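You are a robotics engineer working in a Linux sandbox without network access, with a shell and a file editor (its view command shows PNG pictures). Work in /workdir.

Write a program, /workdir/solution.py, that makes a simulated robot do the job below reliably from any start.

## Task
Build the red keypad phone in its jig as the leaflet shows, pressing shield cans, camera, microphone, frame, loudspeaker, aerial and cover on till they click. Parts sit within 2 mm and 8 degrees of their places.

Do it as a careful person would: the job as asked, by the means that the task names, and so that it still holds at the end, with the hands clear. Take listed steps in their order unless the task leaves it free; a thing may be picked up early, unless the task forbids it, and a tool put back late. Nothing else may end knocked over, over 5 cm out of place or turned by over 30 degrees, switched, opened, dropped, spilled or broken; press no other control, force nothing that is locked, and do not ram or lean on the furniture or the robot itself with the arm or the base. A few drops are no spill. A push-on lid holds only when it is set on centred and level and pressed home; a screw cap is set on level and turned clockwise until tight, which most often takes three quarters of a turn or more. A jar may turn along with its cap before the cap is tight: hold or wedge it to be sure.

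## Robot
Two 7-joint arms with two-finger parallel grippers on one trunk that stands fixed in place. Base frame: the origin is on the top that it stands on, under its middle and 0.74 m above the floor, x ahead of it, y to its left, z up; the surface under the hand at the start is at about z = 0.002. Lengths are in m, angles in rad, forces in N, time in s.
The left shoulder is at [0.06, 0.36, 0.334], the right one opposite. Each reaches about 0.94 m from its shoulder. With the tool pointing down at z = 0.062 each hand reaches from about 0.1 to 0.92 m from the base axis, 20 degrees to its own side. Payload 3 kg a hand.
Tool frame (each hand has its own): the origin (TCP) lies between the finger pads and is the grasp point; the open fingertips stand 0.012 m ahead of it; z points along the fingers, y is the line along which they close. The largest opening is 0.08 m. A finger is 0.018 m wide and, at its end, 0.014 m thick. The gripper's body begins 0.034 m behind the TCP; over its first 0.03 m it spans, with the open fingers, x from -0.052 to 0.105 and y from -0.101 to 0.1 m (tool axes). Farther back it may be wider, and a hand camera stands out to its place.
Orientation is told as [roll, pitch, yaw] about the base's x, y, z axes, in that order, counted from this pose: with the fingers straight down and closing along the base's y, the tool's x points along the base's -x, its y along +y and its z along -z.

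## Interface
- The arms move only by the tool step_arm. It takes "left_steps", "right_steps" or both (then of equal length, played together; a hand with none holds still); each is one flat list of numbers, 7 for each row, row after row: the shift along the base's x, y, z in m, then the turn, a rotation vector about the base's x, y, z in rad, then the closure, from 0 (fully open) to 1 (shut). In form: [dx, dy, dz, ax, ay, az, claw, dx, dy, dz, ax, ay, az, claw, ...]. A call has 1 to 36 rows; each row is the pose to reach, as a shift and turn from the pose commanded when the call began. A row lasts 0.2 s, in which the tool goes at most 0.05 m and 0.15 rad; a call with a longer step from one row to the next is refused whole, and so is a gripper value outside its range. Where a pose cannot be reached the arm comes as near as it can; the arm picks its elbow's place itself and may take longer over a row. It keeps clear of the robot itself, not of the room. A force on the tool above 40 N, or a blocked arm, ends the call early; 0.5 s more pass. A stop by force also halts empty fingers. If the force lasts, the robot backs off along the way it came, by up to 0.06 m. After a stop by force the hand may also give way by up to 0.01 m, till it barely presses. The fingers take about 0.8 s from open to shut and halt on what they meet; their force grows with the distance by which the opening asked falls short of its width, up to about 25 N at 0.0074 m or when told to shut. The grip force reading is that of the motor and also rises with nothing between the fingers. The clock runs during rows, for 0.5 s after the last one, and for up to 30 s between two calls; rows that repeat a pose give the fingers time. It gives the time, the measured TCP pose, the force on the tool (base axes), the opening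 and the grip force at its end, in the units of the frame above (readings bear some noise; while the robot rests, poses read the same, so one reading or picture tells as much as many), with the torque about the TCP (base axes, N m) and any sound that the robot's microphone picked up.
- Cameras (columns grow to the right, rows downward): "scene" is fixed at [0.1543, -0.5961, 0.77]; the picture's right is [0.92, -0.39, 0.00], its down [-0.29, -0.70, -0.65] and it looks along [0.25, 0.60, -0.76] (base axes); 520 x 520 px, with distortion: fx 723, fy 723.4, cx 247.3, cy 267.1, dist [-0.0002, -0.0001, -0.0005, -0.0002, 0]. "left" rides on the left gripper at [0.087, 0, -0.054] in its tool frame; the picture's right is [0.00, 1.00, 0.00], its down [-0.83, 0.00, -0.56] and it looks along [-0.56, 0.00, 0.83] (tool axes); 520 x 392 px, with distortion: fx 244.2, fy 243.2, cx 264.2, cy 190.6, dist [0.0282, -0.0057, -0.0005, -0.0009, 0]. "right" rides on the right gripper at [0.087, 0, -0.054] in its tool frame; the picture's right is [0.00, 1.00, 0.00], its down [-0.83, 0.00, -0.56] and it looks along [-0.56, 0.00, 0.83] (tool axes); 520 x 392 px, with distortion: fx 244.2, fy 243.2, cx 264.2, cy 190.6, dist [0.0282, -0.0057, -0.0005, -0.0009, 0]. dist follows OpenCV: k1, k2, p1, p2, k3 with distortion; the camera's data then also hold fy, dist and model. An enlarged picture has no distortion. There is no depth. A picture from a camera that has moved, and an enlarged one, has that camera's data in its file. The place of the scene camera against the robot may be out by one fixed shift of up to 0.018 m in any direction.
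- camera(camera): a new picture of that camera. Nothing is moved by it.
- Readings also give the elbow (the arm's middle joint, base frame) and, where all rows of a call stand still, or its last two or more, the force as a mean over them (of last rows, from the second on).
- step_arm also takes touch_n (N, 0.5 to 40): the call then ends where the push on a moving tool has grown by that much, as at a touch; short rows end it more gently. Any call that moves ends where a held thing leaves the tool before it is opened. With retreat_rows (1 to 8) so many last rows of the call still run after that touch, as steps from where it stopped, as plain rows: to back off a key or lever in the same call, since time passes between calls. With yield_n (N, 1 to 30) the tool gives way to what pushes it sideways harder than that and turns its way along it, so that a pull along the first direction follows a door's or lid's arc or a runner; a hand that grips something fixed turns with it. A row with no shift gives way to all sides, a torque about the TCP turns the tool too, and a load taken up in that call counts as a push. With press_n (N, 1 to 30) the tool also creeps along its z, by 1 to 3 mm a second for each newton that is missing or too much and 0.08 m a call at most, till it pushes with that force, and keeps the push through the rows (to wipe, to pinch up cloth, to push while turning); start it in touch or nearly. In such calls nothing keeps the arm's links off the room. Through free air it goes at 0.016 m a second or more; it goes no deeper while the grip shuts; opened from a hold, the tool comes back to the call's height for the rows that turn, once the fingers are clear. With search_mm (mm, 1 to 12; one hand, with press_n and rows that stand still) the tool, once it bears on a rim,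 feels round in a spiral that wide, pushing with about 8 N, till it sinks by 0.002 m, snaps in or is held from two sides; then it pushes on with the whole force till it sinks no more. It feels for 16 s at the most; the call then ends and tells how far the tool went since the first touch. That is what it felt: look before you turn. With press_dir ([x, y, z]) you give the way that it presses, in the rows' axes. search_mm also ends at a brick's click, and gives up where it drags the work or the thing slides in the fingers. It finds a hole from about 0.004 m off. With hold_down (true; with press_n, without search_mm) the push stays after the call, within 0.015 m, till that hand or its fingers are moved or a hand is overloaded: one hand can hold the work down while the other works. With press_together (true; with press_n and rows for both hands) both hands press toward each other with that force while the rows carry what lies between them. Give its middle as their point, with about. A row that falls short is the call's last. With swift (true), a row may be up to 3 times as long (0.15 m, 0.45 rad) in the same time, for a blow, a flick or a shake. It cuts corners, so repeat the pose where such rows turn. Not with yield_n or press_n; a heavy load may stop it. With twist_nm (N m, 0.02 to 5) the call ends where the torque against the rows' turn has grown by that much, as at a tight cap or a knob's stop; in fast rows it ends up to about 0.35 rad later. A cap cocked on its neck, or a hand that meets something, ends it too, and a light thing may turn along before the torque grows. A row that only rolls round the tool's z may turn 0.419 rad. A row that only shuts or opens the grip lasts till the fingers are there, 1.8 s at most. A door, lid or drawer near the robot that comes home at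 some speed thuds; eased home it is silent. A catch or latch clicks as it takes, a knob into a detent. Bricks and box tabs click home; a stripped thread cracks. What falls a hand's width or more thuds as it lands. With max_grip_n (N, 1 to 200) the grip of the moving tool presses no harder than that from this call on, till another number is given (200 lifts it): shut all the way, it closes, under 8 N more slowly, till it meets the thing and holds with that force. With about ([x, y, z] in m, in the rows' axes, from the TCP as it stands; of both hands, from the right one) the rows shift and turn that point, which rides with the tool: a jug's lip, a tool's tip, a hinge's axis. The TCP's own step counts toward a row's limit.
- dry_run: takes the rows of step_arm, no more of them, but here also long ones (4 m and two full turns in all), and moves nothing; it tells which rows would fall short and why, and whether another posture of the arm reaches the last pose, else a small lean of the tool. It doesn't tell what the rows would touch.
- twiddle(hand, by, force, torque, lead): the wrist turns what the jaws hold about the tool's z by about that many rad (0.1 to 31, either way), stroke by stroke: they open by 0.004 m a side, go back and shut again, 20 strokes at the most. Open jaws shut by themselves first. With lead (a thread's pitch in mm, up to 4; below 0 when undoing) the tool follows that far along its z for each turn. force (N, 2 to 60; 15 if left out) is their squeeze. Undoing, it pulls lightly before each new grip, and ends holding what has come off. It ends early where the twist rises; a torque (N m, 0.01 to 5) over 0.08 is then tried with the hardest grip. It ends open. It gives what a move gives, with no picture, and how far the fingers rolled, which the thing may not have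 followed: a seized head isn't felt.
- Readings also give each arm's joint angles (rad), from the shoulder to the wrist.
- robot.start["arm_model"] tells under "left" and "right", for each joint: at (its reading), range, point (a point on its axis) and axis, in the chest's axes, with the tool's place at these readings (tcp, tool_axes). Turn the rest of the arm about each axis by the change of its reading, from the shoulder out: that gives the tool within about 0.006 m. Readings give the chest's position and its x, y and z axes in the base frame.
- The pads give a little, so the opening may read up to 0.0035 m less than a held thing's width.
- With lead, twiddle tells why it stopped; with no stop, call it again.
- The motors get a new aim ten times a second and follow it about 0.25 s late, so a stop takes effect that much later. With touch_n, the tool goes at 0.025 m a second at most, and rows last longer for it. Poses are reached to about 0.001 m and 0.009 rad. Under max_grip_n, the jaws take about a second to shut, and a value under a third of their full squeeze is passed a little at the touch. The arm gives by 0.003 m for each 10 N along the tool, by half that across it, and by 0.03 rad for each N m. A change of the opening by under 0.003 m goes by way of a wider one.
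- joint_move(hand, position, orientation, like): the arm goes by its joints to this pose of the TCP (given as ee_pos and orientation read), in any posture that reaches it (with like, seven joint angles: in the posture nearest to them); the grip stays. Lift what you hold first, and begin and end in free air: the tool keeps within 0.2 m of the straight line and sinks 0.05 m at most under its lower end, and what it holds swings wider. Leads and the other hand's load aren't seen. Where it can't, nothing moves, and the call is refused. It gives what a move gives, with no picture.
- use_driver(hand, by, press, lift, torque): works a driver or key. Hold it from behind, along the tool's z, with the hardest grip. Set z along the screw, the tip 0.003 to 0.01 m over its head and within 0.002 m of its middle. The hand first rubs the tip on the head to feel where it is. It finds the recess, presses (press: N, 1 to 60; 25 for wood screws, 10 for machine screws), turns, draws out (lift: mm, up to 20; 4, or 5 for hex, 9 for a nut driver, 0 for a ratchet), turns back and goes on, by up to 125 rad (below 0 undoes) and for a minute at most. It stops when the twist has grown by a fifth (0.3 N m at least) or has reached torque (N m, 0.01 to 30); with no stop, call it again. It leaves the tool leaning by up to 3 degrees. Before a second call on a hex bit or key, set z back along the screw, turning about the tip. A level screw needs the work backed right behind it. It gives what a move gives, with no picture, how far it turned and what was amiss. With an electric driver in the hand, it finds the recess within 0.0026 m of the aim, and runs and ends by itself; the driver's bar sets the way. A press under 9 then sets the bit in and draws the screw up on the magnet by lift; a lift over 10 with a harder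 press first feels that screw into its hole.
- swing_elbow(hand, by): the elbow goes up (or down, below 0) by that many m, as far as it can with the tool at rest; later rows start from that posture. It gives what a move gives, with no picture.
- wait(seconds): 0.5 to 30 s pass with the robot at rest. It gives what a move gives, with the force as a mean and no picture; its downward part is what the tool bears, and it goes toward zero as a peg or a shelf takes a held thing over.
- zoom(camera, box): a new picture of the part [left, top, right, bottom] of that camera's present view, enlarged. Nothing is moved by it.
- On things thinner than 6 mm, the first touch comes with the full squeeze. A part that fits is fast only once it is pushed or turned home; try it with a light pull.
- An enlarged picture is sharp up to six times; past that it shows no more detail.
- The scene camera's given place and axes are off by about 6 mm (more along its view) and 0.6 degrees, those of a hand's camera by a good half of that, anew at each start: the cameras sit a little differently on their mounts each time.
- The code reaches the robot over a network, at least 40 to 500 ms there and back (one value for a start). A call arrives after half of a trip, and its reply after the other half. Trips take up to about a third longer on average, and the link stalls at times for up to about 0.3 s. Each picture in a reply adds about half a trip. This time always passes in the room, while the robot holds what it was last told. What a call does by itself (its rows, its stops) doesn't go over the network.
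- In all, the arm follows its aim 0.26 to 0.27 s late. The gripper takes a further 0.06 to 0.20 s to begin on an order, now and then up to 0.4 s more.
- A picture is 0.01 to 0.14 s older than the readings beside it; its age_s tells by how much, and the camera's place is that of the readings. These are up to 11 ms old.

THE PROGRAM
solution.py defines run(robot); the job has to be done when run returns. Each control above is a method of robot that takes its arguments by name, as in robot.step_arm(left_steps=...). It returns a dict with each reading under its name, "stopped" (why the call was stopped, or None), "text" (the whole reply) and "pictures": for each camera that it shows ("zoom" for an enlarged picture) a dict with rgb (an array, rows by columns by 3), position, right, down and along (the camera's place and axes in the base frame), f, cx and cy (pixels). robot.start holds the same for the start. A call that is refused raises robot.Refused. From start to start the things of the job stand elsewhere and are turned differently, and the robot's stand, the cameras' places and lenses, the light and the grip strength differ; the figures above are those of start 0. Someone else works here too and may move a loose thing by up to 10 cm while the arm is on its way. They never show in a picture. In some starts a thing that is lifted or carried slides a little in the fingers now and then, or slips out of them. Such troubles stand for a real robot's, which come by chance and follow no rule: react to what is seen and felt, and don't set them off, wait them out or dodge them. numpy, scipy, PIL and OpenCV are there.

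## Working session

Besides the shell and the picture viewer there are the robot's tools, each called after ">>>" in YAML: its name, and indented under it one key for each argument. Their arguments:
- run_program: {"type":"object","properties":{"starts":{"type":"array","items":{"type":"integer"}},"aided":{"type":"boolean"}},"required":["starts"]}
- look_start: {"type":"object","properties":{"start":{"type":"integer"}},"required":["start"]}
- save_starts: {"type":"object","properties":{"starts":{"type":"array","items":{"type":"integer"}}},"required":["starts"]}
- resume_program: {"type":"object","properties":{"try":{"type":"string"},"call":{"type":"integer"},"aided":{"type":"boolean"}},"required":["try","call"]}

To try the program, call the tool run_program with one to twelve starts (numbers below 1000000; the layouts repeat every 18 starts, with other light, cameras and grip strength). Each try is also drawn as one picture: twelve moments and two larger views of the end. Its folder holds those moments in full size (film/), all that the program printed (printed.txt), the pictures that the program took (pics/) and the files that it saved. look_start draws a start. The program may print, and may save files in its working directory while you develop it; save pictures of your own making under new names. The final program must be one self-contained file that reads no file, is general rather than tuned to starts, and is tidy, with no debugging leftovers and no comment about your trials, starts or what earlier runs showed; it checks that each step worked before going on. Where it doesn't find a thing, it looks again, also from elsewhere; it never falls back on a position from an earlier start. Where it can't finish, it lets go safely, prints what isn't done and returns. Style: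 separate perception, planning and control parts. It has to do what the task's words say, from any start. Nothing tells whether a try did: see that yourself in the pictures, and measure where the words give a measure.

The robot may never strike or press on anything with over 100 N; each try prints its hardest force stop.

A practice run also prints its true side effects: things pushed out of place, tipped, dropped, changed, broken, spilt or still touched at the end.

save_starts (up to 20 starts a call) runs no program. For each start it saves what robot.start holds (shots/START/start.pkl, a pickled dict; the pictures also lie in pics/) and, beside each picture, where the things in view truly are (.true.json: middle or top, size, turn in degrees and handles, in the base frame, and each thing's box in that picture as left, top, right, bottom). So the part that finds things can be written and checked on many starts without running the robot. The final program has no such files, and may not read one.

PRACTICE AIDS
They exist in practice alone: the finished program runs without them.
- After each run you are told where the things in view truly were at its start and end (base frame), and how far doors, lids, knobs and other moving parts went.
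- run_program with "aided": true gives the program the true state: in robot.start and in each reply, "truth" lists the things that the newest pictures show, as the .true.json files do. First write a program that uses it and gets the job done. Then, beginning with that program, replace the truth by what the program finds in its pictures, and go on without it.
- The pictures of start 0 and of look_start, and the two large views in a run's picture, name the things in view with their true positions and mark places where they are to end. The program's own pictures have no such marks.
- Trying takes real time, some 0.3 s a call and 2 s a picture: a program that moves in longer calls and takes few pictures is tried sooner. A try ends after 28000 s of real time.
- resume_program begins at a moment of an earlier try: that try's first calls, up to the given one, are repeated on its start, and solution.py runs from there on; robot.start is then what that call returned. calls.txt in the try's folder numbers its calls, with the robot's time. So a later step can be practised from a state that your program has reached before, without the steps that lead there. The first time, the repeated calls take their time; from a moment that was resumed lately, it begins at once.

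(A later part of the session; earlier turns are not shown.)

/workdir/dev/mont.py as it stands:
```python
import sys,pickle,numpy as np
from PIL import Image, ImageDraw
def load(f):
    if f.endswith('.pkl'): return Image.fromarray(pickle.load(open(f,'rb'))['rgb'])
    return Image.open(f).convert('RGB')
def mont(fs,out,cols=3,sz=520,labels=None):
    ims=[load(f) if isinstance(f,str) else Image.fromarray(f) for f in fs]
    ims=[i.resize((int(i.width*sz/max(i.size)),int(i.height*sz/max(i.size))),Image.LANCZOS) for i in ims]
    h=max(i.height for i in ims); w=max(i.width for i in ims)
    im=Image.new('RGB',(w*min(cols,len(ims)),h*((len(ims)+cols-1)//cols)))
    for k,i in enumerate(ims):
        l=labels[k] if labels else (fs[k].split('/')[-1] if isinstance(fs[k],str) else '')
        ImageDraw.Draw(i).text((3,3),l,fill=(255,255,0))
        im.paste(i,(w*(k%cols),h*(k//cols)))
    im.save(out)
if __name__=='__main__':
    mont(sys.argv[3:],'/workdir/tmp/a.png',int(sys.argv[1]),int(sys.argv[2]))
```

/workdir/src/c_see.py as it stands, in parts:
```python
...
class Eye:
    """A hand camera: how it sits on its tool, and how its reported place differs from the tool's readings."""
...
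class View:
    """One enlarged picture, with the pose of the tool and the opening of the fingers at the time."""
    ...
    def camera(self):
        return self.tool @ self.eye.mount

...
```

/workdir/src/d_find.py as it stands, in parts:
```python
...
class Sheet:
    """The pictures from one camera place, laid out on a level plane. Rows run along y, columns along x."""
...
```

```bash
cd /workdir; cat src/e_kin.py src/f_plan.py src/g_hand.py
```

```text
# ======================================================================================
# Planning: arm kinematics
# ======================================================================================


def turn_about(axis, angle):
    """Rotation matrices (n, 3, 3) about unit axes (n, 3) by angles (n)."""
    K = np.cross(np.eye(3), axis[..., None, :])
    s, c = np.sin(angle)[..., None, None], np.cos(angle)[..., None, None]
    return np.eye(3) + s * K + (1 - c) * (K @ K)


def angle_about(axis, a, b):
    """Angle about the axis that takes a to b; both stand square to it."""
    return np.arctan2(np.sum(axis * np.cross(a, b), -1), np.sum(a * b, -1))


class Kinematics:
    """Forward and closed-form inverse kinematics of one arm, from the robot's arm model."""

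    def __init__(self, model, chest):
        self.at = np.array(model["at"])
        self.limits = np.array(model["range"])
        self.axes = unit(np.array(model["axis"]))
        self.points = apply(chest, 1000 * np.array(model["point"]))
        self.axes = self.axes @ chest[:3, :3].T
        self.tool = np.eye(4)
        self.tool[:3, :3] = Rotation.from_matrix(np.array(model["tool_axes"]).T).as_matrix()
        self.tool[:3, 3] = 1000 * np.array(model["tcp"])
        self.tool = chest @ self.tool
        shoulder, upper, elbow, wrist, _, flange = self.points[1:]
        self.shoulder = shoulder
        self.upper_arm, self.forearm = np.linalg.norm(elbow - shoulder), np.linalg.norm(wrist - elbow)
        along = self.tool[:3, 2]
        self.wrist_back = (self.tool[:3, 3] - wrist) @ along
        aside = self.tool[:3, 3] - wrist - self.wrist_back * along
        self.wrist_aside = np.linalg.norm(aside)
        upper_axis = unit(upper - shoulder)
        fore_axis = self.axes[4] * np.sign(self.axes[4] @ (elbow - wrist))
        self.upper_offset = np.arccos(upper_axis @ unit(elbow - shoulder))
        self.fore_offset = np.arccos(fore_axis @ unit(elbow - wrist))
        plane = np.cross(fore_axis, shoulder - wrist)
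        natural = [upper_axis, plane, fore_axis, np.cross(along, aside), along]
        self.signs = [np.sign(a @ b) for a, b in zip(self.axes[2:], natural)]

    def forward(self, q):
        """Joint points (n, 7, 3), joint axes (n, 7, 3) and tool poses (n, 4, 4) for angles (n, 7)."""
        q = np.atleast_2d(q)
        R, t = np.tile(np.eye(3), (len(q), 1, 1)), np.zeros((len(q), 3))
        points, axes = [], []
        for i in range(7):
            points.append(R @ self.points[i] + t)
            axes.append(R @ self.axes[i])
            R = turn_about(axes[i], q[:, i] - self.at[i]) @ R
            t = points[i] - R @ self.points[i]
        tools = np.tile(np.eye(4), (len(q), 1, 1))
        tools[:, :3, :3], tools[:, :3, 3] = R @ self.tool[:3, :3], R @ self.tool[:3, 3] + t
        return np.stack(points, 1), np.stack(axes, 1), tools

    def postures(self, T, steps=120):
        """All joint angles (n, 7) within the limits that reach T, sampled round the tool's axis."""
        phi = np.tile(np.linspace(0, 2 * np.pi, steps, endpoint=False), 4)[:, None]
        branch = np.tile(np.repeat([1.0, -1.0], steps), 2)[:, None]
        flip = np.repeat([1.0, -1.0], 2 * steps)[:, None]
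        along = np.broadcast_to(T[:3, 2], (len(phi), 3))
        aside = np.cos(phi) * T[:3, 0] + np.sin(phi) * T[:3, 1]
        wrist = T[:3, 3] - self.wrist_back * along - self.wrist_aside * aside
        span = np.linalg.norm(self.shoulder - wrist, axis=1, keepdims=True)
        back = (self.shoulder - wrist) / span
        a, b = self.upper_arm, self.forearm
        with np.errstate(invalid="ignore"):
            at_wrist = np.arccos((b * b + span**2 - a * a) / (2 * b * span)) + self.fore_offset
            at_shoulder = np.arccos((a * a + span**2 - b * b) / (2 * a * span)) + self.upper_offset
            u, v = np.sum(back * aside, 1, keepdims=True), np.sum(back * along, 1, keepdims=True)
            lean = np.arctan2(v, u) + branch * np.arccos(np.cos(at_wrist) / np.hypot(u, v))
        fore = np.cos(lean) * aside + np.sin(lean) * along
        plane = unit(np.cross(fore, back))
        upper = -np.cos(at_shoulder) * back + np.sin(at_shoulder) * np.cross(back, plane)
        wanted = [s * w for s, w in zip(self.signs, [upper, plane, fore, np.cross(along, aside), along])]
        wanted = [flip * unit(np.cross(self.axes[0], upper))] + wanted + [T[:3, 0]]
        held = list(self.axes[1:]) + [self.tool[:3, 0]]
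        R, q = np.tile(np.eye(3), (len(phi), 1, 1)), np.zeros((len(phi), 7))
        for i in range(7):
            axis = R @ self.axes[i]
            angle = angle_about(axis, R @ held[i], wanted[i])
            R = turn_about(axis, angle) @ R
            middle = self.limits[i].mean()
            q[:, i] = middle + wrap(self.at[i] + angle - middle)
        return q[self.joint_room(q) > 0]

    def joint_room(self, q):
        """How far the joint nearest to a limit stands from it."""
        return np.minimum(q - self.limits[:, 0], self.limits[:, 1] - q).min(-1)


# ======================================================================================
# Planning: keeping clear. Arms are balls; all clearances are counted beyond a margin.
# ======================================================================================

TIP = 12.3  # from the TCP to the fingertips
TRAVEL_HEIGHT = 55.0  # of the TCP: the fingertips then clear all that lies flat on the bench
ROOM_MARGIN, SELF_MARGIN = 10.0, 30.0
HAND_BALLS = np.array([(0, y, -68, 35) for y in (-68, -34, 0, 34, 68)]
                      + [(86, 0, -62, 24), (55, 0, -88, 20), (0, 0, -125, 50), (0, 0, -165, 50), (0, 0, -235, 50)])
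FINGER_BALLS = np.array([(0, y, z, 16) for y in (-42, 0, 42) for z in (-22, -2)])


class Room:
    """The walls, and a height map of what stands tall on the bench."""

    CELL = 10.0
    CORNER = np.array([0.0, -1000.0, 0.0])
    SHAPE = (100, 200, 42)

    def __init__(self):
        self.ground = np.moveaxis(np.indices(self.SHAPE[:2]), 0, -1) * self.CELL + self.CORNER[:2]
        self.far_wall = self.left_wall = self.heights = self.distances = None

    def furnish(self, far_wall, left_wall, heights):
        self.far_wall, self.left_wall, self.heights = far_wall, left_wall, heights
        free = np.arange(self.SHAPE[2]) * self.CELL >= heights[..., None]
        self.distances = (distance_transform_edt(free) - 0.5) * self.CELL

    def distance(self, points):
        cells = np.moveaxis((points - self.CORNER) / self.CELL, -1, 0)
        things = map_coordinates(self.distances, cells, order=1, mode="nearest")
        return np.minimum(things, np.minimum(self.far_wall - points[..., 0], self.left_wall - points[..., 1]))


def gaps(a, b):
    """Least distance between two sets of balls (n, k, 4), for each of the n postures."""
    apart = np.linalg.norm(a[:, :, None, :3] - b[:, None, :, :3], axis=-1)
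    return (apart - a[:, :, None, 3] - b[:, None, :, 3]).min((1, 2))


class Planner:
    """Chooses postures for one arm, and ways between them."""

    def __init__(self, kinematics, room, mast):
        self.kinematics, self.room = kinematics, room
        x, y, top = kinematics.shoulder
        self.stand = np.array([(x, y, top - depth, 72 if depth > 200 else 58) for depth in range(0, 330, 40)]
                              + [(*mast[:2] + [shift, 0], z, 30) for z in range(20, 700, 45) for shift in (0, 30)])[None]
        self.other = np.full((1, 1, 4), [0, 0, 1e4, 0])
        self.load = np.zeros((0, 4))
        self.random = np.random.default_rng(0)

    def balls(self, q):
        """Balls (n, k, 4) of the upper arm, of the forearm with the hand, and of the fingers; and the tool poses."""
        points, axes, tools = self.kinematics.forward(q)
        shoulder, upper, elbow, wrist = (points[:, i] for i in (1, 2, 3, 4))

        def ball(centre, radius):
            return np.c_[centre, np.full(len(centre), radius)]

        def carried(local):
            centres = np.einsum("nij,kj->nki", tools[:, :3, :3], local[:, :3]) + tools[:, None, :3, 3]
            return np.dstack([centres, np.tile(local[:, 3], (len(tools), 1))])

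        inner = [ball(joint + side * axes[:, i], 62) for joint, i in ((shoulder, 1), (elbow, 3)) for side in (-60, 60)]
        inner += [ball(shoulder + share * (upper - shoulder), 62) for share in (0.4, 0.7)]
        outer = [ball(wrist + share * (elbow - wrist), 60) for share in (0, 0.55, 0.75)]
        outer += [ball(wrist + share * (elbow - wrist) - 72 * axes[:, 5], 52) for share in (0, 0.25)]
        outer = np.concatenate([np.stack(outer, 1), carried(HAND_BALLS)], axis=1)
        return np.stack(inner, 1), outer, carried(np.vstack([FINGER_BALLS, self.load])), tools

    def body(self, q):
        return np.concatenate([*self.balls(q)[:3], self.stand[:, :9]], axis=1)

    def clearance(self, q):
        """Clearances (n, 2) from the room and from the robot itself, and the tool poses."""
        inner, outer, fingers, tools = self.balls(q)
        whole = np.concatenate([inner, outer, fingers], axis=1)
        room = (self.room.distance(whole[..., :3]) - whole[..., 3]).min(1)
        room = np.minimum(room, (outer[..., 2] - outer[..., 3]).min(1) - 10)
        hand = np.concatenate([outer[:, 5:], fingers], axis=1)
        own = [gaps(whole[:, 6:], self.stand), gaps(hand, inner[:, [0, 1, 4, 5]]) + 15,
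               gaps(inner[:, 2:], self.stand[:, 9:]), gaps(whole, self.other)]
        return np.c_[room - ROOM_MARGIN, np.min(own, axis=0) - SELF_MARGIN], tools

    def postures(self, T):
        """The clear postures that reach T, and how awkward each is."""
        q = self.kinematics.postures(T)
        joint_room = self.kinematics.joint_room(q)
        q, joint_room = q[joint_room > 0.03], joint_room[joint_room > 0.03]
        if not len(q):
            return q, np.zeros(0)
        clear = self.clearance(q)[0].min(1)
        elbow = self.kinematics.forward(q)[0][:, 3] - self.kinematics.shoulder
        outward = unit((T[:3, 3] - self.kinematics.shoulder) * [1, 1, 0])
        cost = (np.abs(np.cross(outward, elbow)[:, 2]) / 100 + np.maximum(60 - elbow[:, 2], 0) / 50
                + 4 * np.maximum(1 - joint_room / 0.25, 0) ** 2 + 4 * np.maximum(1 - clear / 35, 0) ** 2
                + 0.5 * np.abs(q[:, 4]) + np.maximum(np.abs(q[:, 2]) - 0.8, 0))
        return q[clear > 0], cost[clear > 0]

    def rate(self, poses):
        """Postures for the first pose from which the others follow by short moves, and the cost of each."""
        q, cost = self.postures(poses[-1])
        for T in poses[-2::-1]:
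            if not len(q):
                break
            before, own = self.postures(T)
            step = np.abs(before[:, None] - q).max(-1)
            onward = np.where(step < 0.45, cost + 3 * step, np.inf).min(1)
            q, cost = before[onward < np.inf], ((own + onward) / 2)[onward < np.inf]
        return q, cost

    def effort(self, poses):
        return self.rate(poses)[1].min(initial=np.inf)

    def is_free(self, start, goal, stray):
        """Whether turning the joints evenly keeps clear, stays high, and keeps near the straight line."""
        shares = np.linspace(0, 1, int(np.abs(goal - start).max() / 0.04) + 3)[:, None]
        clear, tools = self.clearance(start + shares * (goal - start))
        path = tools[:, :3, 3]
        off_line = np.linalg.norm(path - path[0] - shares * (path[-1] - path[0]), axis=1)
        return (np.all(clear > np.minimum(clear[[0, -1]].min(0), 0) - 1) and off_line.max() < stray
                and path[:, 2].min() > max(min(path[0, 2], path[-1, 2]) - 40, min(TRAVEL_HEIGHT, *path[[0, -1], 2]) - 4)
                and (-tools[:, 2, 2]).min() > min(-tools[0, 2, 2], -tools[-1, 2, 2], 0.8) - 0.1)

    def route(self, start, goal, depth=3, spread=0.0):
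        """Postures that lead to the goal, found by putting in halfway postures; None where there are none."""
        if self.is_free(start, goal, 60 + spread):
            return [goal]
        if not depth:
            return None
        middle = (start + goal) / 2
        first, halfway, last = self.kinematics.forward([start, middle, goal])[2]
        spot = (first[:2, 3] + last[:2, 3] + 2 * halfway[:2, 3]) / 4 + self.random.normal(0, spread, 2)
        height = max((first[2, 3] + last[2, 3]) / 2, TRAVEL_HEIGHT + 4) + abs(self.random.normal(0, 1.5 * spread))
        q, cost = self.postures(tool_down(*spot, height, yaw_of(halfway @ FINGERS_DOWN)))
        if not len(q):
            return None
        via = q[np.argmin(np.linalg.norm(q - middle, axis=1) + 0.15 * cost)]
        there = self.route(start, via, depth - 1, spread / 2)
        onward = there and self.route(via, goal, depth - 1, spread / 2)
        return onward and there + onward

    def routes(self, start, poses):
        """Ways to the first of the poses, the likeliest first."""
        goals, cost = self.rate(poses)
        cost = cost + 0.6 * np.linalg.norm(goals - start, axis=1)
        for _ in range(4):
            if not np.isfinite(cost).any():
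                return
            goal = goals[cost.argmin()]
            for spread in np.r_[0, np.geomspace(10, 160, 30)]:
                way = self.route(start, goal, spread=spread)
                if way:
                    yield way
                    break
            cost[np.abs(goals - goal).max(1) < 0.3] = np.inf
# ======================================================================================
# Control
# ======================================================================================

FULL_OPENING = 80.2


class Trouble(Exception):
    """A step did not work; the job looks again and tries anew."""


class Link:
    """Makes the calls to the robot, and keeps the latest readings and what was heard."""

    def __init__(self, robot):
        self.robot, self.reply, self.sounds = robot, robot.start, []

    def call(self, control, **arguments):
        reply = getattr(self.robot, control)(**arguments)
        self.sounds += [sound.strip() for sound in (reply.get("heard") or "").split(",") if sound]
        if "clock" in reply and "left_ee_pos" in reply:
            self.reply = reply
        return reply


class Hand:
    """One arm with its gripper and camera."""

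    def __init__(self, side, link, room):
        self.side, self.link = side, link
        chest = np.eye(4)
        chest[:3, :3] = Rotation.from_matrix(np.array(link.reply["chest axes"]).T).as_matrix()
        chest[:3, 3] = 1000 * np.array(link.reply["chest position"])
        self.planner = Planner(Kinematics(link.reply["arm_model"][side], chest), room, chest[:3, 3])
        self.eye = Eye()
        self.asked_opening = FULL_OPENING

    def reading(self, name):
        return np.array(self.link.reply[f"{self.side}_{name}"])

    @property
    def joints(self):
        return self.reading("joint angles")

    @property
    def tool(self):
        turn = Rotation.from_euler("xyz", self.reading("orientation")).as_rotvec()
        return pose(1000 * self.reading("ee_pos"), turn) @ FINGERS_DOWN

    @property
    def yaw(self):
        return yaw_of(self.tool @ FINGERS_DOWN)

    @property
    def opening(self):
        return 1000 * float(self.reading("width"))

    @property
    def push(self):
        return float(self.reading("contact_force")[2])

    def rows(self, shifts, openings=None, **options):
        """Runs rows of shifts from the present pose, without turning."""
        openings = np.broadcast_to(self.asked_opening if openings is None else openings, len(shifts))
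        rows = np.c_[np.array(shifts) / 1000, np.zeros((len(shifts), 3)), np.clip(1 - openings / FULL_OPENING, 0, 1)]
        self.asked_opening = openings[-1]
        return self.link.call("step_arm", **{f"{self.side}_steps": rows.ravel().tolist()}, **options)["stopped"]

    def shift(self, shift, pace=45.0, **options):
        """Moves in a straight line, by the pace in each row. Tells why it stopped, if it did."""
        count = int(np.linalg.norm(shift) / pace) + 1
        return self.rows(np.arange(1, count + 1)[:, None] / count * np.array(shift), **options)

    def set_opening(self, opening, rows=1):
        if abs(opening - self.asked_opening) > 0.5:
            self.rows(np.zeros((rows, 3)), np.linspace(self.opening, min(opening, FULL_OPENING), rows + 1)[1:])

    def move_joints(self, T, like):
        """One even turn of the joints. False if the robot refuses it."""
        orientation = Rotation.from_matrix((T @ FINGERS_DOWN)[:3, :3]).as_euler("xyz")
        try:
            reply = self.link.call("joint_move", hand=self.side, position=(T[:3, 3] / 1000).tolist(),
                                   orientation=orientation.tolist(), like=np.array(like).tolist())
        except self.link.robot.Refused as refusal:
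            log("refused", refusal)
            return False
        if reply["stopped"]:
            raise Trouble(reply["stopped"])
        return True

    def move_near(self, T):
        """A short move that keeps the arm's posture."""
        if not self.move_joints(T, self.joints):
            stopped = self.shift(T[:3, 3] - self.tool[:3, 3], pace=5)
            if stopped:
                raise Trouble(stopped)

    def rise(self):
        if self.tool[2, 3] < TRAVEL_HEIGHT - 6:
            self.move_near(raised(self.tool, TRAVEL_HEIGHT - self.tool[2, 3]))

    def go(self, *poses):
        """Travels to the first pose, in a posture from which the others can be reached."""
        self.rise()
        for _ in range(3):
            start = self.joints
            for way in self.planner.routes(start, poses):
                tools = list(self.planner.kinematics.forward(way[:-1])[2]) if len(way) > 1 else []
                if all(self.move_joints(T, q) for T, q in zip(tools + [poses[0]], way)):
                    return
                if np.abs(self.joints - start).max() > 0.05:
                    break
            else:
                break
        raise Trouble(f"the {self.side} hand finds no way")

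    def settle(self, T, tolerance=0.35, tries=6):
        """Moves to a near pose, anew until the arm happens to land within the tolerance."""
        for attempt in range(tries):
            if attempt:
                self.move_near(raised(T, 2.5))
            self.move_near(T)
            if np.abs(self.steady_tool()[:3, 3] - T[:3, 3]).max() < tolerance + 0.03 * attempt:
                return

    def steady_tool(self):
        return self.zoom(PICTURE / 2, 6).tool

    def zoom(self, middle, power):
        half = PICTURE / 2 / power
        middle = np.clip(middle, half, PICTURE - half)
        box = np.clip(np.r_[middle - half, middle + half], 0, np.tile(PICTURE, 2))
        picture = self.link.call("zoom", camera=self.side, box=box.tolist())["pictures"]["zoom"]
        return View(picture, self.eye, self.eye.tool_pose(picture, self.tool), self.opening)

    def look(self, point, radius):
        """A picture of a ball round the point."""
        local = apply(inverse(self.tool @ self.eye.mount), point)
        middle = PICTURE / 2 + NOMINAL_FOCAL * local[:2] / local[2]
        return self.zoom(middle, np.clip(PICTURE[1] / 2 * local[2] / NOMINAL_FOCAL / (radius + 0.03 * local[2]), 1, 6))
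```

```bash
cd /workdir; cat dev/r_survey.py dev/lib.py dev/devlog.py dev/build.sh dev/show.py; cat dev/p1.py
```

```text
BENCH=dict(far_wall=425,left_wall=525,leaflet=170)
def wedge(room,foot): return np.clip((room.ground[...,0]-foot)*1.4,0,275)
def station(x,y,z,yaw):
    T=flat(0,0,0,yaw)@pose(turn=(0,D(24),0))@FINGERS_DOWN
    T[:3,3]=np.array([x,y,z])-apply(T,NOMINAL_MOUNT[:3,3]); return T
def run(robot):
    link=Link(robot); room=Room(); H=[Hand(s,link,room) for s in('left','right')]; truth={}
    c0=link.call
    def call(c,**a):
        r=c0(c,**a)
        for t in r.get('truth') or []: truth[t['name']]=t
        return r
    link.call=call
    p=[h.tool[:3,3] for h in H]
    for h in H:
        h.shift((min(0,400-h.tool[0,3]),0,380-h.tool[2,3]))
    room.furnish(690,max(p[0][1]+150,530),wedge(room,430))
    def park(h,o):
        sh=h.planner.kinematics.shoulder; s=np.sign(sh[1]); h.planner.other=o.planner.body(o.joints); best=None
        Ts={a:tool_down(sh[0]+320*np.cos(D(a)),sh[1]+s*320*np.sin(D(a)),430,s*D(a)) for a in (60,45,30,15,0,-15)}
        best=Ts[min(Ts,key=lambda a:h.planner.effort([Ts[a]])-a/30)]
        if np.linalg.norm(best[:3,3]-h.tool[:3,3])>20: h.go(best)
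        o.planner.other=h.planner.body(h.joints)
    out=[]; cur=[None]
    def visit(x,y):
        opts=[]
        for h in H:
            h.planner.other=np.full((1,1,4),[0,0,1e4,0])
            for dx in (0,30):
                for yaw in (0,-25,25):
                    T=station(x+dx,y,340,D(yaw)); opts.append((h.planner.effort([T])+dx/30+abs(yaw)/30+(h is not cur[0])*1+np.linalg.norm(T[:2,3]-h.planner.kinematics.shoulder[:2])/300,h.side,h,T))
        c,_,h,T=min(opts,key=lambda o:o[0]); o=H[h is H[0]]; park(o,h); cur[0]=h; t=time.time(); h.go(T); print(h.side[0],end=' ')
        vs=[h.zoom(np.array([u,v]),2.6) for u in(166,358) for v in (76,218)]; w=h.zoom(PICTURE/2,1.0)
        out.append(dict(side=h.side,views=[dict(rgb=np.uint8(np.clip(np.exp(v.image)-19.5,0,255)),f=v.focal,cx=v.centre[0],cy=v.centre[1],tool=v.tool,width=v.opening/1000) for v in vs+[w]])); return vs
    vs=visit(250,(p[0][1]+p[1][1])/2+50); m=jig_model(); sh=Sheet(vs,vs[0].camera[:3,3],np.array([200,290]),.55); c=sh.search(m,2,2); f=fit(m,c[0][1],vs,4); print('jig',[round(s,2) for s,T in c],desc(f.pose),f.support,f.likeness); J=f.pose[:2,3]
    room.furnish(J[0]+425,J[1]+525,wedge(room,J[0]+170))
    for dx,dy in((130,-30),(130,250),(-70,250),(-70,-310),(130,-310)): visit(J[0]+dx,J[1]+dy)
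    pickle.dump(dict(J=f.pose,st=out,truth=truth,start={k:v for k,v in robot.start.items() if k!='pictures'}),open('survey.pkl','wb'))
import glob,pickle,sys,time
for f in sorted(glob.glob('/workdir/src/[a-z]_*.py')): exec(compile(open(f).read(),f,'exec'))
from PIL import Image
sys.path.insert(0,'/workdir/dev')
from mont import mont
np.set_printoptions(suppress=True,linewidth=170,precision=2)
D=np.radians
def eye0():
    e=Eye(); e.mount=NOMINAL_MOUNT@pose((.78,.56,-4.66),np.array([-1.54,-3.38,2.88])/1000); return e
def loadview(f,eye,bias=(-1.04,-.63,-.15,1.08e-3,.69e-3,-.21e-3)):
    p=pickle.load(open(f,'rb')); C=np.eye(4); C[:3,:3]=Rotation.from_matrix(np.array([p['right'],p['down'],p['along']]).T).as_matrix(); C[:3,3]=np.array(p['position'])*1000
    b=np.array(bias); C[:3,:3]=pose(turn=-b[3:])[:3,:3]@C[:3,:3]; C[:3,3]-=b[:3]
    v=View(p,eye,C@inverse(NOMINAL_MOUNT),1000*p.get('width',.08)); v.name=f.split('/')[-1]; return v
def rgb(v,g=1): return (255*(np.clip(np.exp(v.image)-20,0,255)/255)**(1/g)).astype('u1')
def overlay(v,items,g=1,cover=()):
    im=rgb(v,g).copy()
    for m,T in items:
        t=Trace(m,T,v,.6,cover); o,w=t.nearest(.25)
        for u,wi in zip(t.pixels,w): cv2.circle(im,(int(u[0]*16),int(u[1]*16)),18,(0,255,0) if wi>.4 else (255,0,255),-1,cv2.LINE_AA,4)
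    return im
def desc(T): return '%.2f %.2f %.2f yaw %.1f tilt %.1f'%(*T[:3,3],np.degrees(yaw_of(T)),np.degrees(tilt_of(T)))
def loadv2(f,eye):
    p=pickle.load(open(f,'rb')); v=View(p,eye,p['tool'],1000*p['width']); v.name=f.split('/')[-1]; return v
def ortho(v,T,x0,x1,y0,y1,z,res=.1):
    g=np.mgrid[y1:y0:-res,x0:x1:res]; P=apply(T,np.dstack([g[1],g[0],np.full(g[0].shape,z)])); px=v.project(P)
    ok=np.all((px>0)&(px<PICTURE-1),-1); return v.sample(px),ok
def log(*a): print(*a)


import pickle, time
np.set_printoptions(suppress=True,linewidth=170,precision=2)
D=np.radians
def desc(T): return '%.2f %.2f %.2f yaw %.1f tilt %.1f'%(*T[:3,3],np.degrees(yaw_of(T)),np.degrees(tilt_of(T)))
def log(*a): print(*a)
#!/bin/bash
# dev/build.sh [extra files] : concatenates src (a..g unless ALL=1) + dev helpers + extras into solution.py
cd /workdir; cat src/[a-z]_*.py dev/devlog.py "$@" > solution.py; python -m py_compile solution.py
import sys; sys.path.insert(0,'/workdir/dev')
from lib import *
cols=int(sys.argv[1]); size=int(sys.argv[2]); ims=[]
for f in sys.argv[3:]:
    p=pickle.load(open(f,'rb')); im=np.ascontiguousarray(p['rgb']); im=(255*(im/255.)**.8).astype('u1'); im=cv2.resize(im,(size,size*392//520),interpolation=cv2.INTER_AREA)
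    cv2.putText(im,f.split('/')[-1][:-4],(3,14),0,.5,(255,255,0),1); ims.append(im)
while len(ims)%cols: ims.append(ims[0]*0)
Image.fromarray(np.vstack([np.hstack(ims[i:i+cols]) for i in range(0,len(ims),cols)])).save('/workdir/tmp/a.png')
M=dict(shell=shell_model(),earpiece=earpiece_model(),display=display_model(),keypad=keypad_model(),board=board_model(),scan=can_model(15,13,2.6),lcan=can_model(24,20,2.6),microphone=microphone_model(),camera=camera_model(),frame=frame_model(),aerial=aerial_model(),motor=motor_model(),speaker=loudspeaker_model(),sim=sim_model(),torch=torch_model(),jack=jack_model(),battery=battery_model(),cover=cover_model())
P=dict(shell=(536.5,315.9,2,-115.1),board=(300.4,314.9,13.1,-112.3),display=(266.9,240,13.1,-118.3),keypad=(234.1,167.2,13.2,-111.3),frame=(440.3,155.6,2,-2.3),cover=(446.5,-96.2,2,-38.9),earpiece=(330.1,-61.8,13.3,-91.1),microphone=(284,-56.9,13.3,-91.2),torch=(236.1,-58,13.1,-91.2),aerial=(234.9,-119.8,13.2,-91.2),speaker=(283.2,-102.9,13.1,-91),scan=(328.1,-155.8,11.3,-91.2),motor=(282.2,-153,13.1,-91),sim=(233.7,-183.8,13.1,-91.1),jack=(281.2,-196.7,13.1,-91),camera=(327.5,-197.6,13.1,-91),lcan=(353.1,-277.4,1.6,-134.2),battery=(421.3,-308.8,2.2,175.8))
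P={k:flat(*v[:3],D(v[3])) for k,v in P.items()}
J=flat(315.07,19.81,2,D(-89.9)); PH=J@flat(0,0,10)
# host, seat in host frame, grip axis, tip height above the part's underside, tip floor in phone frame, offset
S=dict(shell=('jig',(0,0,10),'x',1.5,0,0),earpiece=('shell',(0,54.3,1.2),'x',.6,4.8,-4.8),display=('shell',(0,17.1,1.2),'y',.7,4.8,0),keypad=('shell',(0,-38.5,0),'x',2.7,7.5,0),board=('shell',(0,0,4.8),'x',-.5,7.5,0),
 scan=('board',(13.5,29,1),'y',.4,7.5,0),lcan=('board',(-9,29,1),'y',.8,7.5,0),microphone=('board',(14,-53,1),'x',0,7.5,5),camera=('board',(0,50,1),'x',1,8.4,0),frame=('board',(0,0,1),'x',2.5,7.5,0),
 aerial=('frame',(0,-54.7,3.8),'y',1.6,12.7,0),motor=('frame',(15.3,20,3.8),'y',.4,12.7,0),speaker=('frame',(-7.8,26,3.8),'y',1.6,12.2,0),sim=('frame',(0,-22,2.5),'x',-.8,12.2,0),torch=('frame',(15.8,53.9,3.8),'x',2.8,12.7,0),jack=('frame',(-14.5,52.3,3.8),'x',2.5,12.7,0),battery=('frame',(0,-19.1,3.8),'x',3.3,12.7,0),cover=('shell',(0,0,7.5),'x',4,7.5,0))
HOST=dict(jig=J,shell=PH,board=PH@flat(0,0,4.8),frame=PH@flat(0,0,5.8))
def seat_of(n): return HOST[S[n][0]]@flat(*S[n][1])
def setup(robot):
    L=XA(robot,'left',ARM if 'arm_model' not in robot.start else None); L.eye.mount=NOMINAL_MOUNT@pose((.78,.56,-4.66),np.array([-1.54,-3.38,2.88])/1000); return L
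def grasp(n):
    _,_,ax,tip,_,off=S[n]; best=None
    for yaw in ((90,-90) if ax=='x' else (0,180)):
        G=tool_down(0,0,tip+12.3,D(yaw))@flat(-off,0); c=sum(abs(wrap(yaw_of(X@G@FINGERS_DOWN)+D(20))) for X in (P[n],PH))
        if best is None or c<best[0]: best=(c,G)
    return best[1],M[n].size[0 if ax=='x' else 1]
def rad(n): return min(M[n].radius*1.1+3,60)
def top(n,T): return apply(T,(0,0,M[n].size[2]))
def inhand(L,n,H,name):
    v=L.shot(name,top(n,L.T@H),rad(n)); f=fit(M[n],L.T@H,[v],1.5,np.array([.2,1,3,.1,.1,.3]),axes=L.T)
    H2=inverse(L.T)@f.pose; d=inverse(H)@H2; print('   in hand',d[:3,3],np.degrees(rotvec(d)),'sup %.2f'%f.support); return H2
def travel(L,T):
    L.step(raised(L.T,max(0,60-L.T[2,3]))); L.step(raised(T,60-T[2,3]))
def pick(L,n,squeeze=3):
    print('==',n); G,w=grasp(n); L.claw=1-min(80,w+5)/80.2; T=P[n]@G
    travel(L,T); L.step(raised(T,12))
    v=L.shot(None,top(n,P[n]),rad(n)); f=fit(M[n],P[n],[v],2.5); print('   seen',(inverse(P[n])@f.pose)[:3,3],'sup %.2f'%f.support)
    P[n]=f.pose; T=P[n]@G; L.jq(raised(T,M[n].size[2]+1)); L.fine(T); H=inverse(L.T)@fit(M[n],P[n],[L.shot(None,top(n,P[n]),rad(n))],1).pose; print('   in tool',H[:3,3])
    ramp(L,w+5,max(w-squeeze,4.3),8); L.step(raised(L.T,15),v=10)
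    return inhand(L,n,H,n+'_held')
def place(L,n,H,gap=.5):
    seat=seat_of(n)
    def target(H):
        T=levelled(seat@inverse(H)@FINGERS_DOWN)@FINGERS_DOWN; T[:3,3]+=seat[:3,3]-(T@H)[:3,3]; return raised(T,max(0,S[n][4]+12+12.3-T[2,3])+gap)
    travel(L,target(H)); L.step(raised(target(H),8)); L.jq(raised(target(H),3.5)); L.fine(target(H))
    H=inhand(L,n,H,n+'_down'); print('   part vs seat',(inverse(seat)@L.T@H)[:3,3], 'tip in phone %.2f'%(L.T[2,3]-24.3),'F',L.F)
    L.grip(L.w+4,'opened'); L.step(raised(L.T,30),v=10); T=check(L,n)
    if n in HOST: HOST[n]=flat(*T[:2,3],seat[2,3],yaw_of(T))
def check(L,n,tag='_set'):
    seat=seat_of(n); c=top(n,seat); r=min(M[n].radius*1.1+3,70); yaw=yaw_of(L.T@FINGERS_DOWN); w=L.claw; L.claw=0
    vs=[L.view(n+tag,c,r,yaw,D(45),100),L.view(n+tag+'2',c,r,yaw,D(10),100+r)]; f=max((fit(M[n],raised(seat,z),vs,2,FREE) for z in (0,1.5,3)),key=lambda f:f.score); d=inverse(seat)@f.pose
    print('   RESULT',n,d[:3,3],np.degrees(rotvec(d)),'sup %.2f'%f.support); return f.pose
def press(L,n,force=10,at=(0,0),yaw=None):
    seat=seat_of(n); L.claw=1; c=apply(seat,(*at,M[n].size[2])); T=tool_down(c[0],c[1],c[2]+12.3,yaw_of(L.T@FINGERS_DOWN) if yaw is None else yaw)
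    L.step(raised(T,20)); L.jq(raised(T,3)); t=L.last['clock']
    r=L.step(L.T,hold=8,press_n=force,show='pressed'); print('   tip over nominal top %.2f'%(L.T[2,3]-T[2,3]),r['clock']-t); L.step(raised(L.T,20),v=10); return r
def host(L,n,z):
    T=check(L,n,'_host'); HOST[n]=flat(*T[:2,3],z,yaw_of(T)); print('  HOST',n,desc(T))
def press2(L,n,forces,at=(0,0),z=None,yaw=None,stop=True):
    seat=seat_of(n); L.claw=1; c=apply(seat,(*at,M[n].size[2] if z is None else z)); T=tool_down(c[0],c[1],c[2]+12.3,yaw_of(L.T@FINGERS_DOWN) if yaw is None else yaw)
    L.step(raised(T,20)); L.jq(raised(T,3))
    for force in forces:
        r=L.step(L.T,hold=8,press_n=force); print('   press',n,at,force,'heard',r.get('heard'),'F',L.F,'tip over nominal top %.2f'%(L.T[2,3]-T[2,3]))
        if 'heard' in r and stop: break
    r=L.step(raised(L.T,20),v=10); return r
def ramp(L,w0,w1,n):
    rows=[]
    for w in np.linspace(w0,w1,n+1)[1:]: rows+=[0,0,0,0,0,0,float(1-w/80.2)]
    t=L.last['clock']; r=L.r.step_arm(left_steps=rows); L.claw=1-w1/80.2; L.take(r); print('   ramp',L.w,r['left_grasp_force'],'t %.1f'%(r['clock']-t))
def push(L,n,depths,at=(0,0),z=None,yaw=0,claw=.94,v=.5,stop=True):
    seat=seat_of(n); L.claw=claw; c=apply(seat,(*at,M[n].size[2] if z is None else z)); T=tool_down(c[0],c[1],c[2]+12.3,yaw)
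    L.step(raised(T,20)); L.jq(raised(T,3)); z0=L.T[2,3]-T[2,3]
    for d in depths:
        r=L.step(raised(L.T,-d),v=v,hold=2); z0-=d; print('   push',n,at,'cmd %.1f'%z0,'heard',r.get('heard'),'F',L.F,'tip over nominal top %.2f'%(L.T[2,3]-T[2,3]))
        if stop and r.get('heard'): break
    r=L.step(raised(L.T,20),v=10); return r
```

View /workdir/start0/pics/000_scene.png

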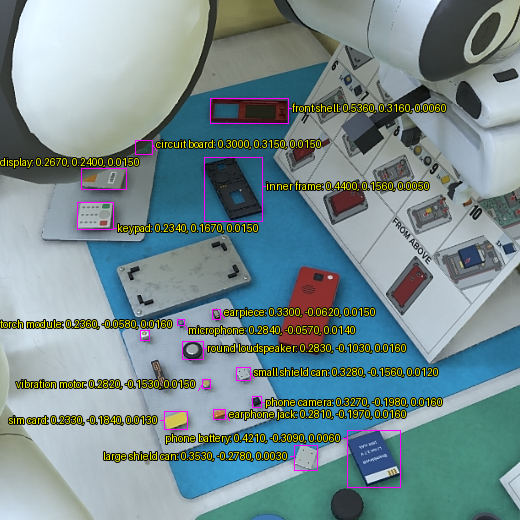

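```bash
cd /workdir; python - <<'E'
import pickle,numpy as np
s=pickle.load(open('surveys/0.pkl','rb'))
for k,v in s['truth'].items(): print(k,{a:b for a,b in v.items() if a not in('name','box')})
print(s['start'].keys())
E
cat dev/xarm2.py
```

```text
front shell {'centre': [0.536, 0.316, 0.006], 'size': [0.054, 0.128, 0.008], 'yaw': -115.0, 'tilt': 0, 'foot_top_z': [0.002, 0.01]}
keypad {'centre': [0.234, 0.167, 0.015], 'size': [0.05, 0.047, 0.005], 'yaw': -111.0, 'tilt': 0, 'foot_top_z': [0.013, 0.018]}
display {'centre': [0.267, 0.24, 0.015], 'size': [0.043, 0.059, 0.003], 'yaw': -118.0, 'tilt': 0, 'foot_top_z': [0.013, 0.016]}
earpiece {'centre': [0.33, -0.062, 0.015], 'size': [0.015, 0.007, 0.003], 'yaw': -91.0, 'tilt': 0, 'foot_top_z': [0.013, 0.016]}
circuit board {'centre': [0.3, 0.315, 0.015], 'size': [0.05, 0.124, 0.004], 'yaw': -112.0, 'tilt': 0, 'foot_top_z': [0.013, 0.017]}
vibration motor {'centre': [0.282, -0.153, 0.015], 'size': [0.01, 0.01, 0.003], 'yaw': -91.0, 'tilt': 0, 'foot_top_z': [0.013, 0.016]}
earphone jack {'centre': [0.281, -0.197, 0.016], 'size': [0.007, 0.013, 0.005], 'yaw': -91.0, 'tilt': 0, 'foot_top_z': [0.013, 0.018]}
torch module {'centre': [0.236, -0.058, 0.016], 'size': [0.01, 0.009, 0.006], 'yaw': -91.0, 'tilt': 0, 'foot_top_z': [0.013, 0.019]}
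sim card {'centre': [0.233, -0.184, 0.013], 'size': [0.015, 0.025, 0.001], 'yaw': -91.0, 'tilt': 0, 'foot_top_z': [0.013, 0.014]}
phone battery {'centre': [0.421, -0.309, 0.006], 'size': [0.04, 0.055, 0.007], 'yaw': 176.0, 'tilt': 0, 'foot_top_z': [0.002, 0.009]}
large shield can {'centre': [0.353, -0.278, 0.003], 'size': [0.024, 0.02, 0.003], 'yaw': -134.0, 'tilt': 6, 'foot_top_z': [0.0, 0.006]}
small shield can {'centre': [0.328, -0.156, 0.012], 'size': [0.015, 0.013, 0.003], 'yaw': -91.0, 'tilt': 0, 'foot_top_z': [0.011, 0.014]}
phone camera {'centre': [0.327, -0.198, 0.016], 'size': [0.008, 0.008, 0.006], 'yaw': -91.0, 'tilt': 0, 'foot_top_z': [0.013, 0.019]}
microphone {'centre': [0.284, -0.057, 0.014], 'size': [0.007, 0.007, 0.002], 'yaw': -91.0, 'tilt': 0, 'foot_top_z': [0.013, 0.016]}
inner frame {'centre': [0.44, 0.156, 0.005], 'size': [0.05, 0.124, 0.007], 'yaw': -2.0, 'tilt': 0, 'foot_top_z': [0.002, 0.009]}
round loudspeaker {'centre': [0.283, -0.103, 0.016], 'size': [0.024, 0.024, 0.006], 'yaw': -91.0, 'tilt': 0, 'foot_top_z': [0.013, 0.019]}
dict_keys(['stopped', 'text', 'clock', 'left_ee_pos', 'left_orientation', 'left_contact_force', 'left_torque', 'left_width', 'left_grasp_force', 'left_joint angles', 'left_elbow', 'right_ee_pos', 'right_orientation', 'right_contact_force', 'right_torque', 'right_width', 'right_grasp_force', 'right_joint angles', 'right_elbow', 'chest position', 'chest axes', 'truth', 'arm_model'])
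import pickle
from PIL import Image
np.set_printoptions(suppress=True,linewidth=170,precision=2)
D=np.radians
def desc(T): return '%.2f %.2f %.2f yaw %.1f tilt %.1f'%(*T[:3,3],np.degrees(yaw_of(T)),np.degrees(tilt_of(T)))
class XA:
    def __init__(s,robot,h,model=None):
        s.r=robot;s.h=h;s.K=Kinematics((model or robot.start['arm_model'])[h],flat(0,0,334));s.eye=Eye();s.take(robot.start);s.claw=1-s.w/80.2;s.n=0
    def take(s,r,show=None):
        s.last=r;s.q=np.array(r[s.h+'_joint angles']);s.T=np.eye(4)
        s.T[:3,:3]=Rotation.from_euler('xyz',r[s.h+'_orientation']).as_matrix()@FINGERS_DOWN[:3,:3];s.T[:3,3]=1000*np.array(r[s.h+'_ee_pos']);s.read=s.T.copy()
        s.w=1000*r[s.h+'_width'];s.F=np.array(r[s.h+'_contact_force'])
        extra={k:v for k,v in r.items() if k not in('text','pictures','truth','arm_model','clock','stopped') and not k.startswith(('left','right','chest','stop'))}
        if r['stopped'] or extra or show: print('  ',show or '',(r['stopped'] or '')[:70].replace('the force on the tool','F'),extra or '','tip %.2f'%(s.T[2,3]-12),'xy',s.T[:2,3],'F',s.F,'w %.2f'%s.w,'g',r[s.h+'_grasp_force'])
        if 'out of reach' in r['text']: print('SHORT')
    def step(s,T,v=45,hold=0,show=None,**k):
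        d=T[:3,3]-s.T[:3,3];w=rotvec(T@inverse(s.T));n=int(max(1,np.ceil(np.linalg.norm(d)/v),np.ceil(np.linalg.norm(w)/.14)))
        rows=[]
        for i in range(1,n+1): rows+=[*map(float,d*i/n/1000),*map(float,w*i/n),float(np.clip(s.claw,0,1))]
        r=s.r.step_arm(**{s.h+'_steps':rows+rows[-7:]*hold},**k);s.take(r,show);return r
    def jq(s,T,like=None):
        try: s.take(s.r.joint_move(hand=s.h,position=list(T[:3,3]/1000),orientation=list(Rotation.from_matrix((T@FINGERS_DOWN)[:3,:3]).as_euler('xyz')),like=list(s.q if like is None else like))); return True
        except s.r.Refused as e: print('   REFUSED',e,desc(T@FINGERS_DOWN)); return False
    def fine(s,T,tol=.35,tries=6):
        for i in range(tries):
            if i: s.step(raised(s.T,2))
            if not s.jq(T): s.step(T)
            s.shot(None,T[:3,3],20); e=s.T[:3,3]-T[:3,3]
            if abs(e).max()<tol+.03*i: break
        print('   fine',i+1,e,np.degrees(rotvec(s.T@inverse(T))))
    def grip(s,w,show=None,**k):
        s.claw=1-w/80.2; return s.step(s.T,show=show,**k)
    def jm(s,T):
        Q=s.K.postures(T); like=Q[np.argmin(abs(Q[:,2])+abs(Q[:,4]))]
        r=s.r.joint_move(hand=s.h,position=list(T[:3,3]/1000),orientation=list(Rotation.from_matrix((T@FINGERS_DOWN)[:3,:3]).as_euler('xyz')),like=list(like));s.take(r)
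    def shot(s,name,pt,rad):
        c=apply(inverse(s.T@s.eye.mount),pt);u=264.2+244.2*c[0]/c[2];v=190.6+243.2*c[1]/c[2]
        z=np.clip(196/(244*rad/c[2]),1,6);hh=196/z;w=260/z;u=np.clip(u,w,520-w);v=np.clip(v,hh,392-hh)
        r=s.r.zoom(camera=s.h,box=[float(max(0,u-w)),float(max(0,v-hh)),float(min(520,u+w)),float(min(392,v+hh))]);p=dict(r['pictures']['zoom'])
        s.T=s.eye.tool_pose(p,s.read); p['tool']=s.T;p['truth']=r.get('truth');p['width']=s.w/1000
        if name: s.n+=1; pickle.dump(p,open('%02d_'%s.n+name+'.pkl','wb'))
        return View(p,s.eye,s.T,s.w)
    def view(s,name,pt,rad,yaw,ang,height,jm=False):
        pt=np.array(pt,float);T=tool_down(0,0,0,yaw);fw=np.array([np.cos(yaw),np.sin(yaw),0])
        T[:3,3]=pt+[0,0,height]-fw*height*np.tan(ang)-apply(T,NOMINAL_MOUNT[:3,3])
        if jm: s.jm(raised(T,max(0,70-T[2,3])))
        s.step(T); return s.shot(name,pt,rad)
```

```bash
cd /workdir; cat >> dev/lib.py <<'E'
NAMES={'front shell':'shell','keypad':'keypad','display':'display','earpiece':'earpiece','circuit board':'board','vibration motor':'motor','earphone jack':'jack','torch module':'torch','sim card':'sim','phone battery':'battery','large shield can':'lcan','small shield can':'scan','phone camera':'camera','microphone':'microphone','inner frame':'frame','round loudspeaker':'speaker'}
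def survey(k):
    s=pickle.load(open(f'/workdir/surveys/{k}.pkl','rb')); eyes={'left':Eye(),'right':Eye()}
    s['V']=[[View(d,eyes[st['side']],d['tool'],1000*d['width']) for d in st['views']] for st in s['st']]; return s
def sheet_rgb(sh,g=1): 
    im=np.clip(np.exp(sh.image)-20,0,255)*sh.valid[...,None]; return np.ascontiguousarray(np.uint8(255*(im/255)**(1/g)).transpose(1,0,2)[::-1,::-1])
E
cat > tmp/t.py <<'E'
import sys; sys.path.insert(0,'/workdir/dev')
from lib import *
names=set()
for k in range(18):
    s=pickle.load(open(f'/workdir/surveys/{k}.pkl','rb')); names|=set(s['truth']); print(k,len(s['truth']),[x['side'][0] for x in s['st']])
print(names)
s=survey(3); ims=[]
for V in s['V']:
    c=V[0].camera[:3,3]; sh=Sheet(V[:4],c+[10,0,0],np.array([220,300]),1.0); ims.append(sheet_rgb(sh))
Image.fromarray(np.vstack([np.hstack(ims[i:i+2]) for i in (0,2,4)])).save('tmp/a.png')
E
python tmp/t.py
```

```text
0 16 ['l', 'l', 'l', 'l', 'r', 'r']
1 17 ['l', 'l', 'l', 'l', 'r', 'r']
2 17 ['l', 'l', 'l', 'l', 'r', 'r']
3 16 ['l', 'l', 'l', 'l', 'r', 'r']
4 27 ['l', 'l', 'l', 'l', 'l', 'l']
5 16 ['l', 'l', 'l', 'l', 'r', 'r']
6 17 ['l', 'l', 'l', 'l', 'r', 'r']
7 17 ['l', 'l', 'l', 'l', 'l', 'l']
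8 17 ['l', 'l', 'l', 'l', 'r', 'r']
9 17 ['l', 'l', 'l', 'l', 'r', 'r']
10 17 ['r', 'r', 'l', 'l', 'r', 'r']
11 17 ['l', 'l', 'l', 'l', 'r', 'r']
12 17 ['l', 'l', 'l', 'l', 'l', 'l']
13 17 ['l', 'l', 'l', 'l', 'r', 'r']
14 17 ['r', 'r', 'l', 'l', 'r', 'r']
15 23 ['l', 'l', 'l', 'l', 'r', 'r']
16 17 ['l', 'l', 'l', 'l', 'r', 'r']
17 17 ['l', 'l', 'l', 'l', 'r', 'r']
{'earphone jack', 'vibration motor', 'front shell', 'microscope head', 'pillar', 'aerial', 'ribbed parts mat', 'clamp knob', 'torch module', 'leaflet', 'circuit board', 'earpiece', 'small parts mat', 'large shield can', 'small shield can', 'phone camera', 'phone battery', 'round loudspeaker', 'gooseneck light', 'stage plate', 'display', 'eyecup', 'keypad', 'microphone', 'sim card', 'inner frame', 'microscope base', 'back cover'}
```

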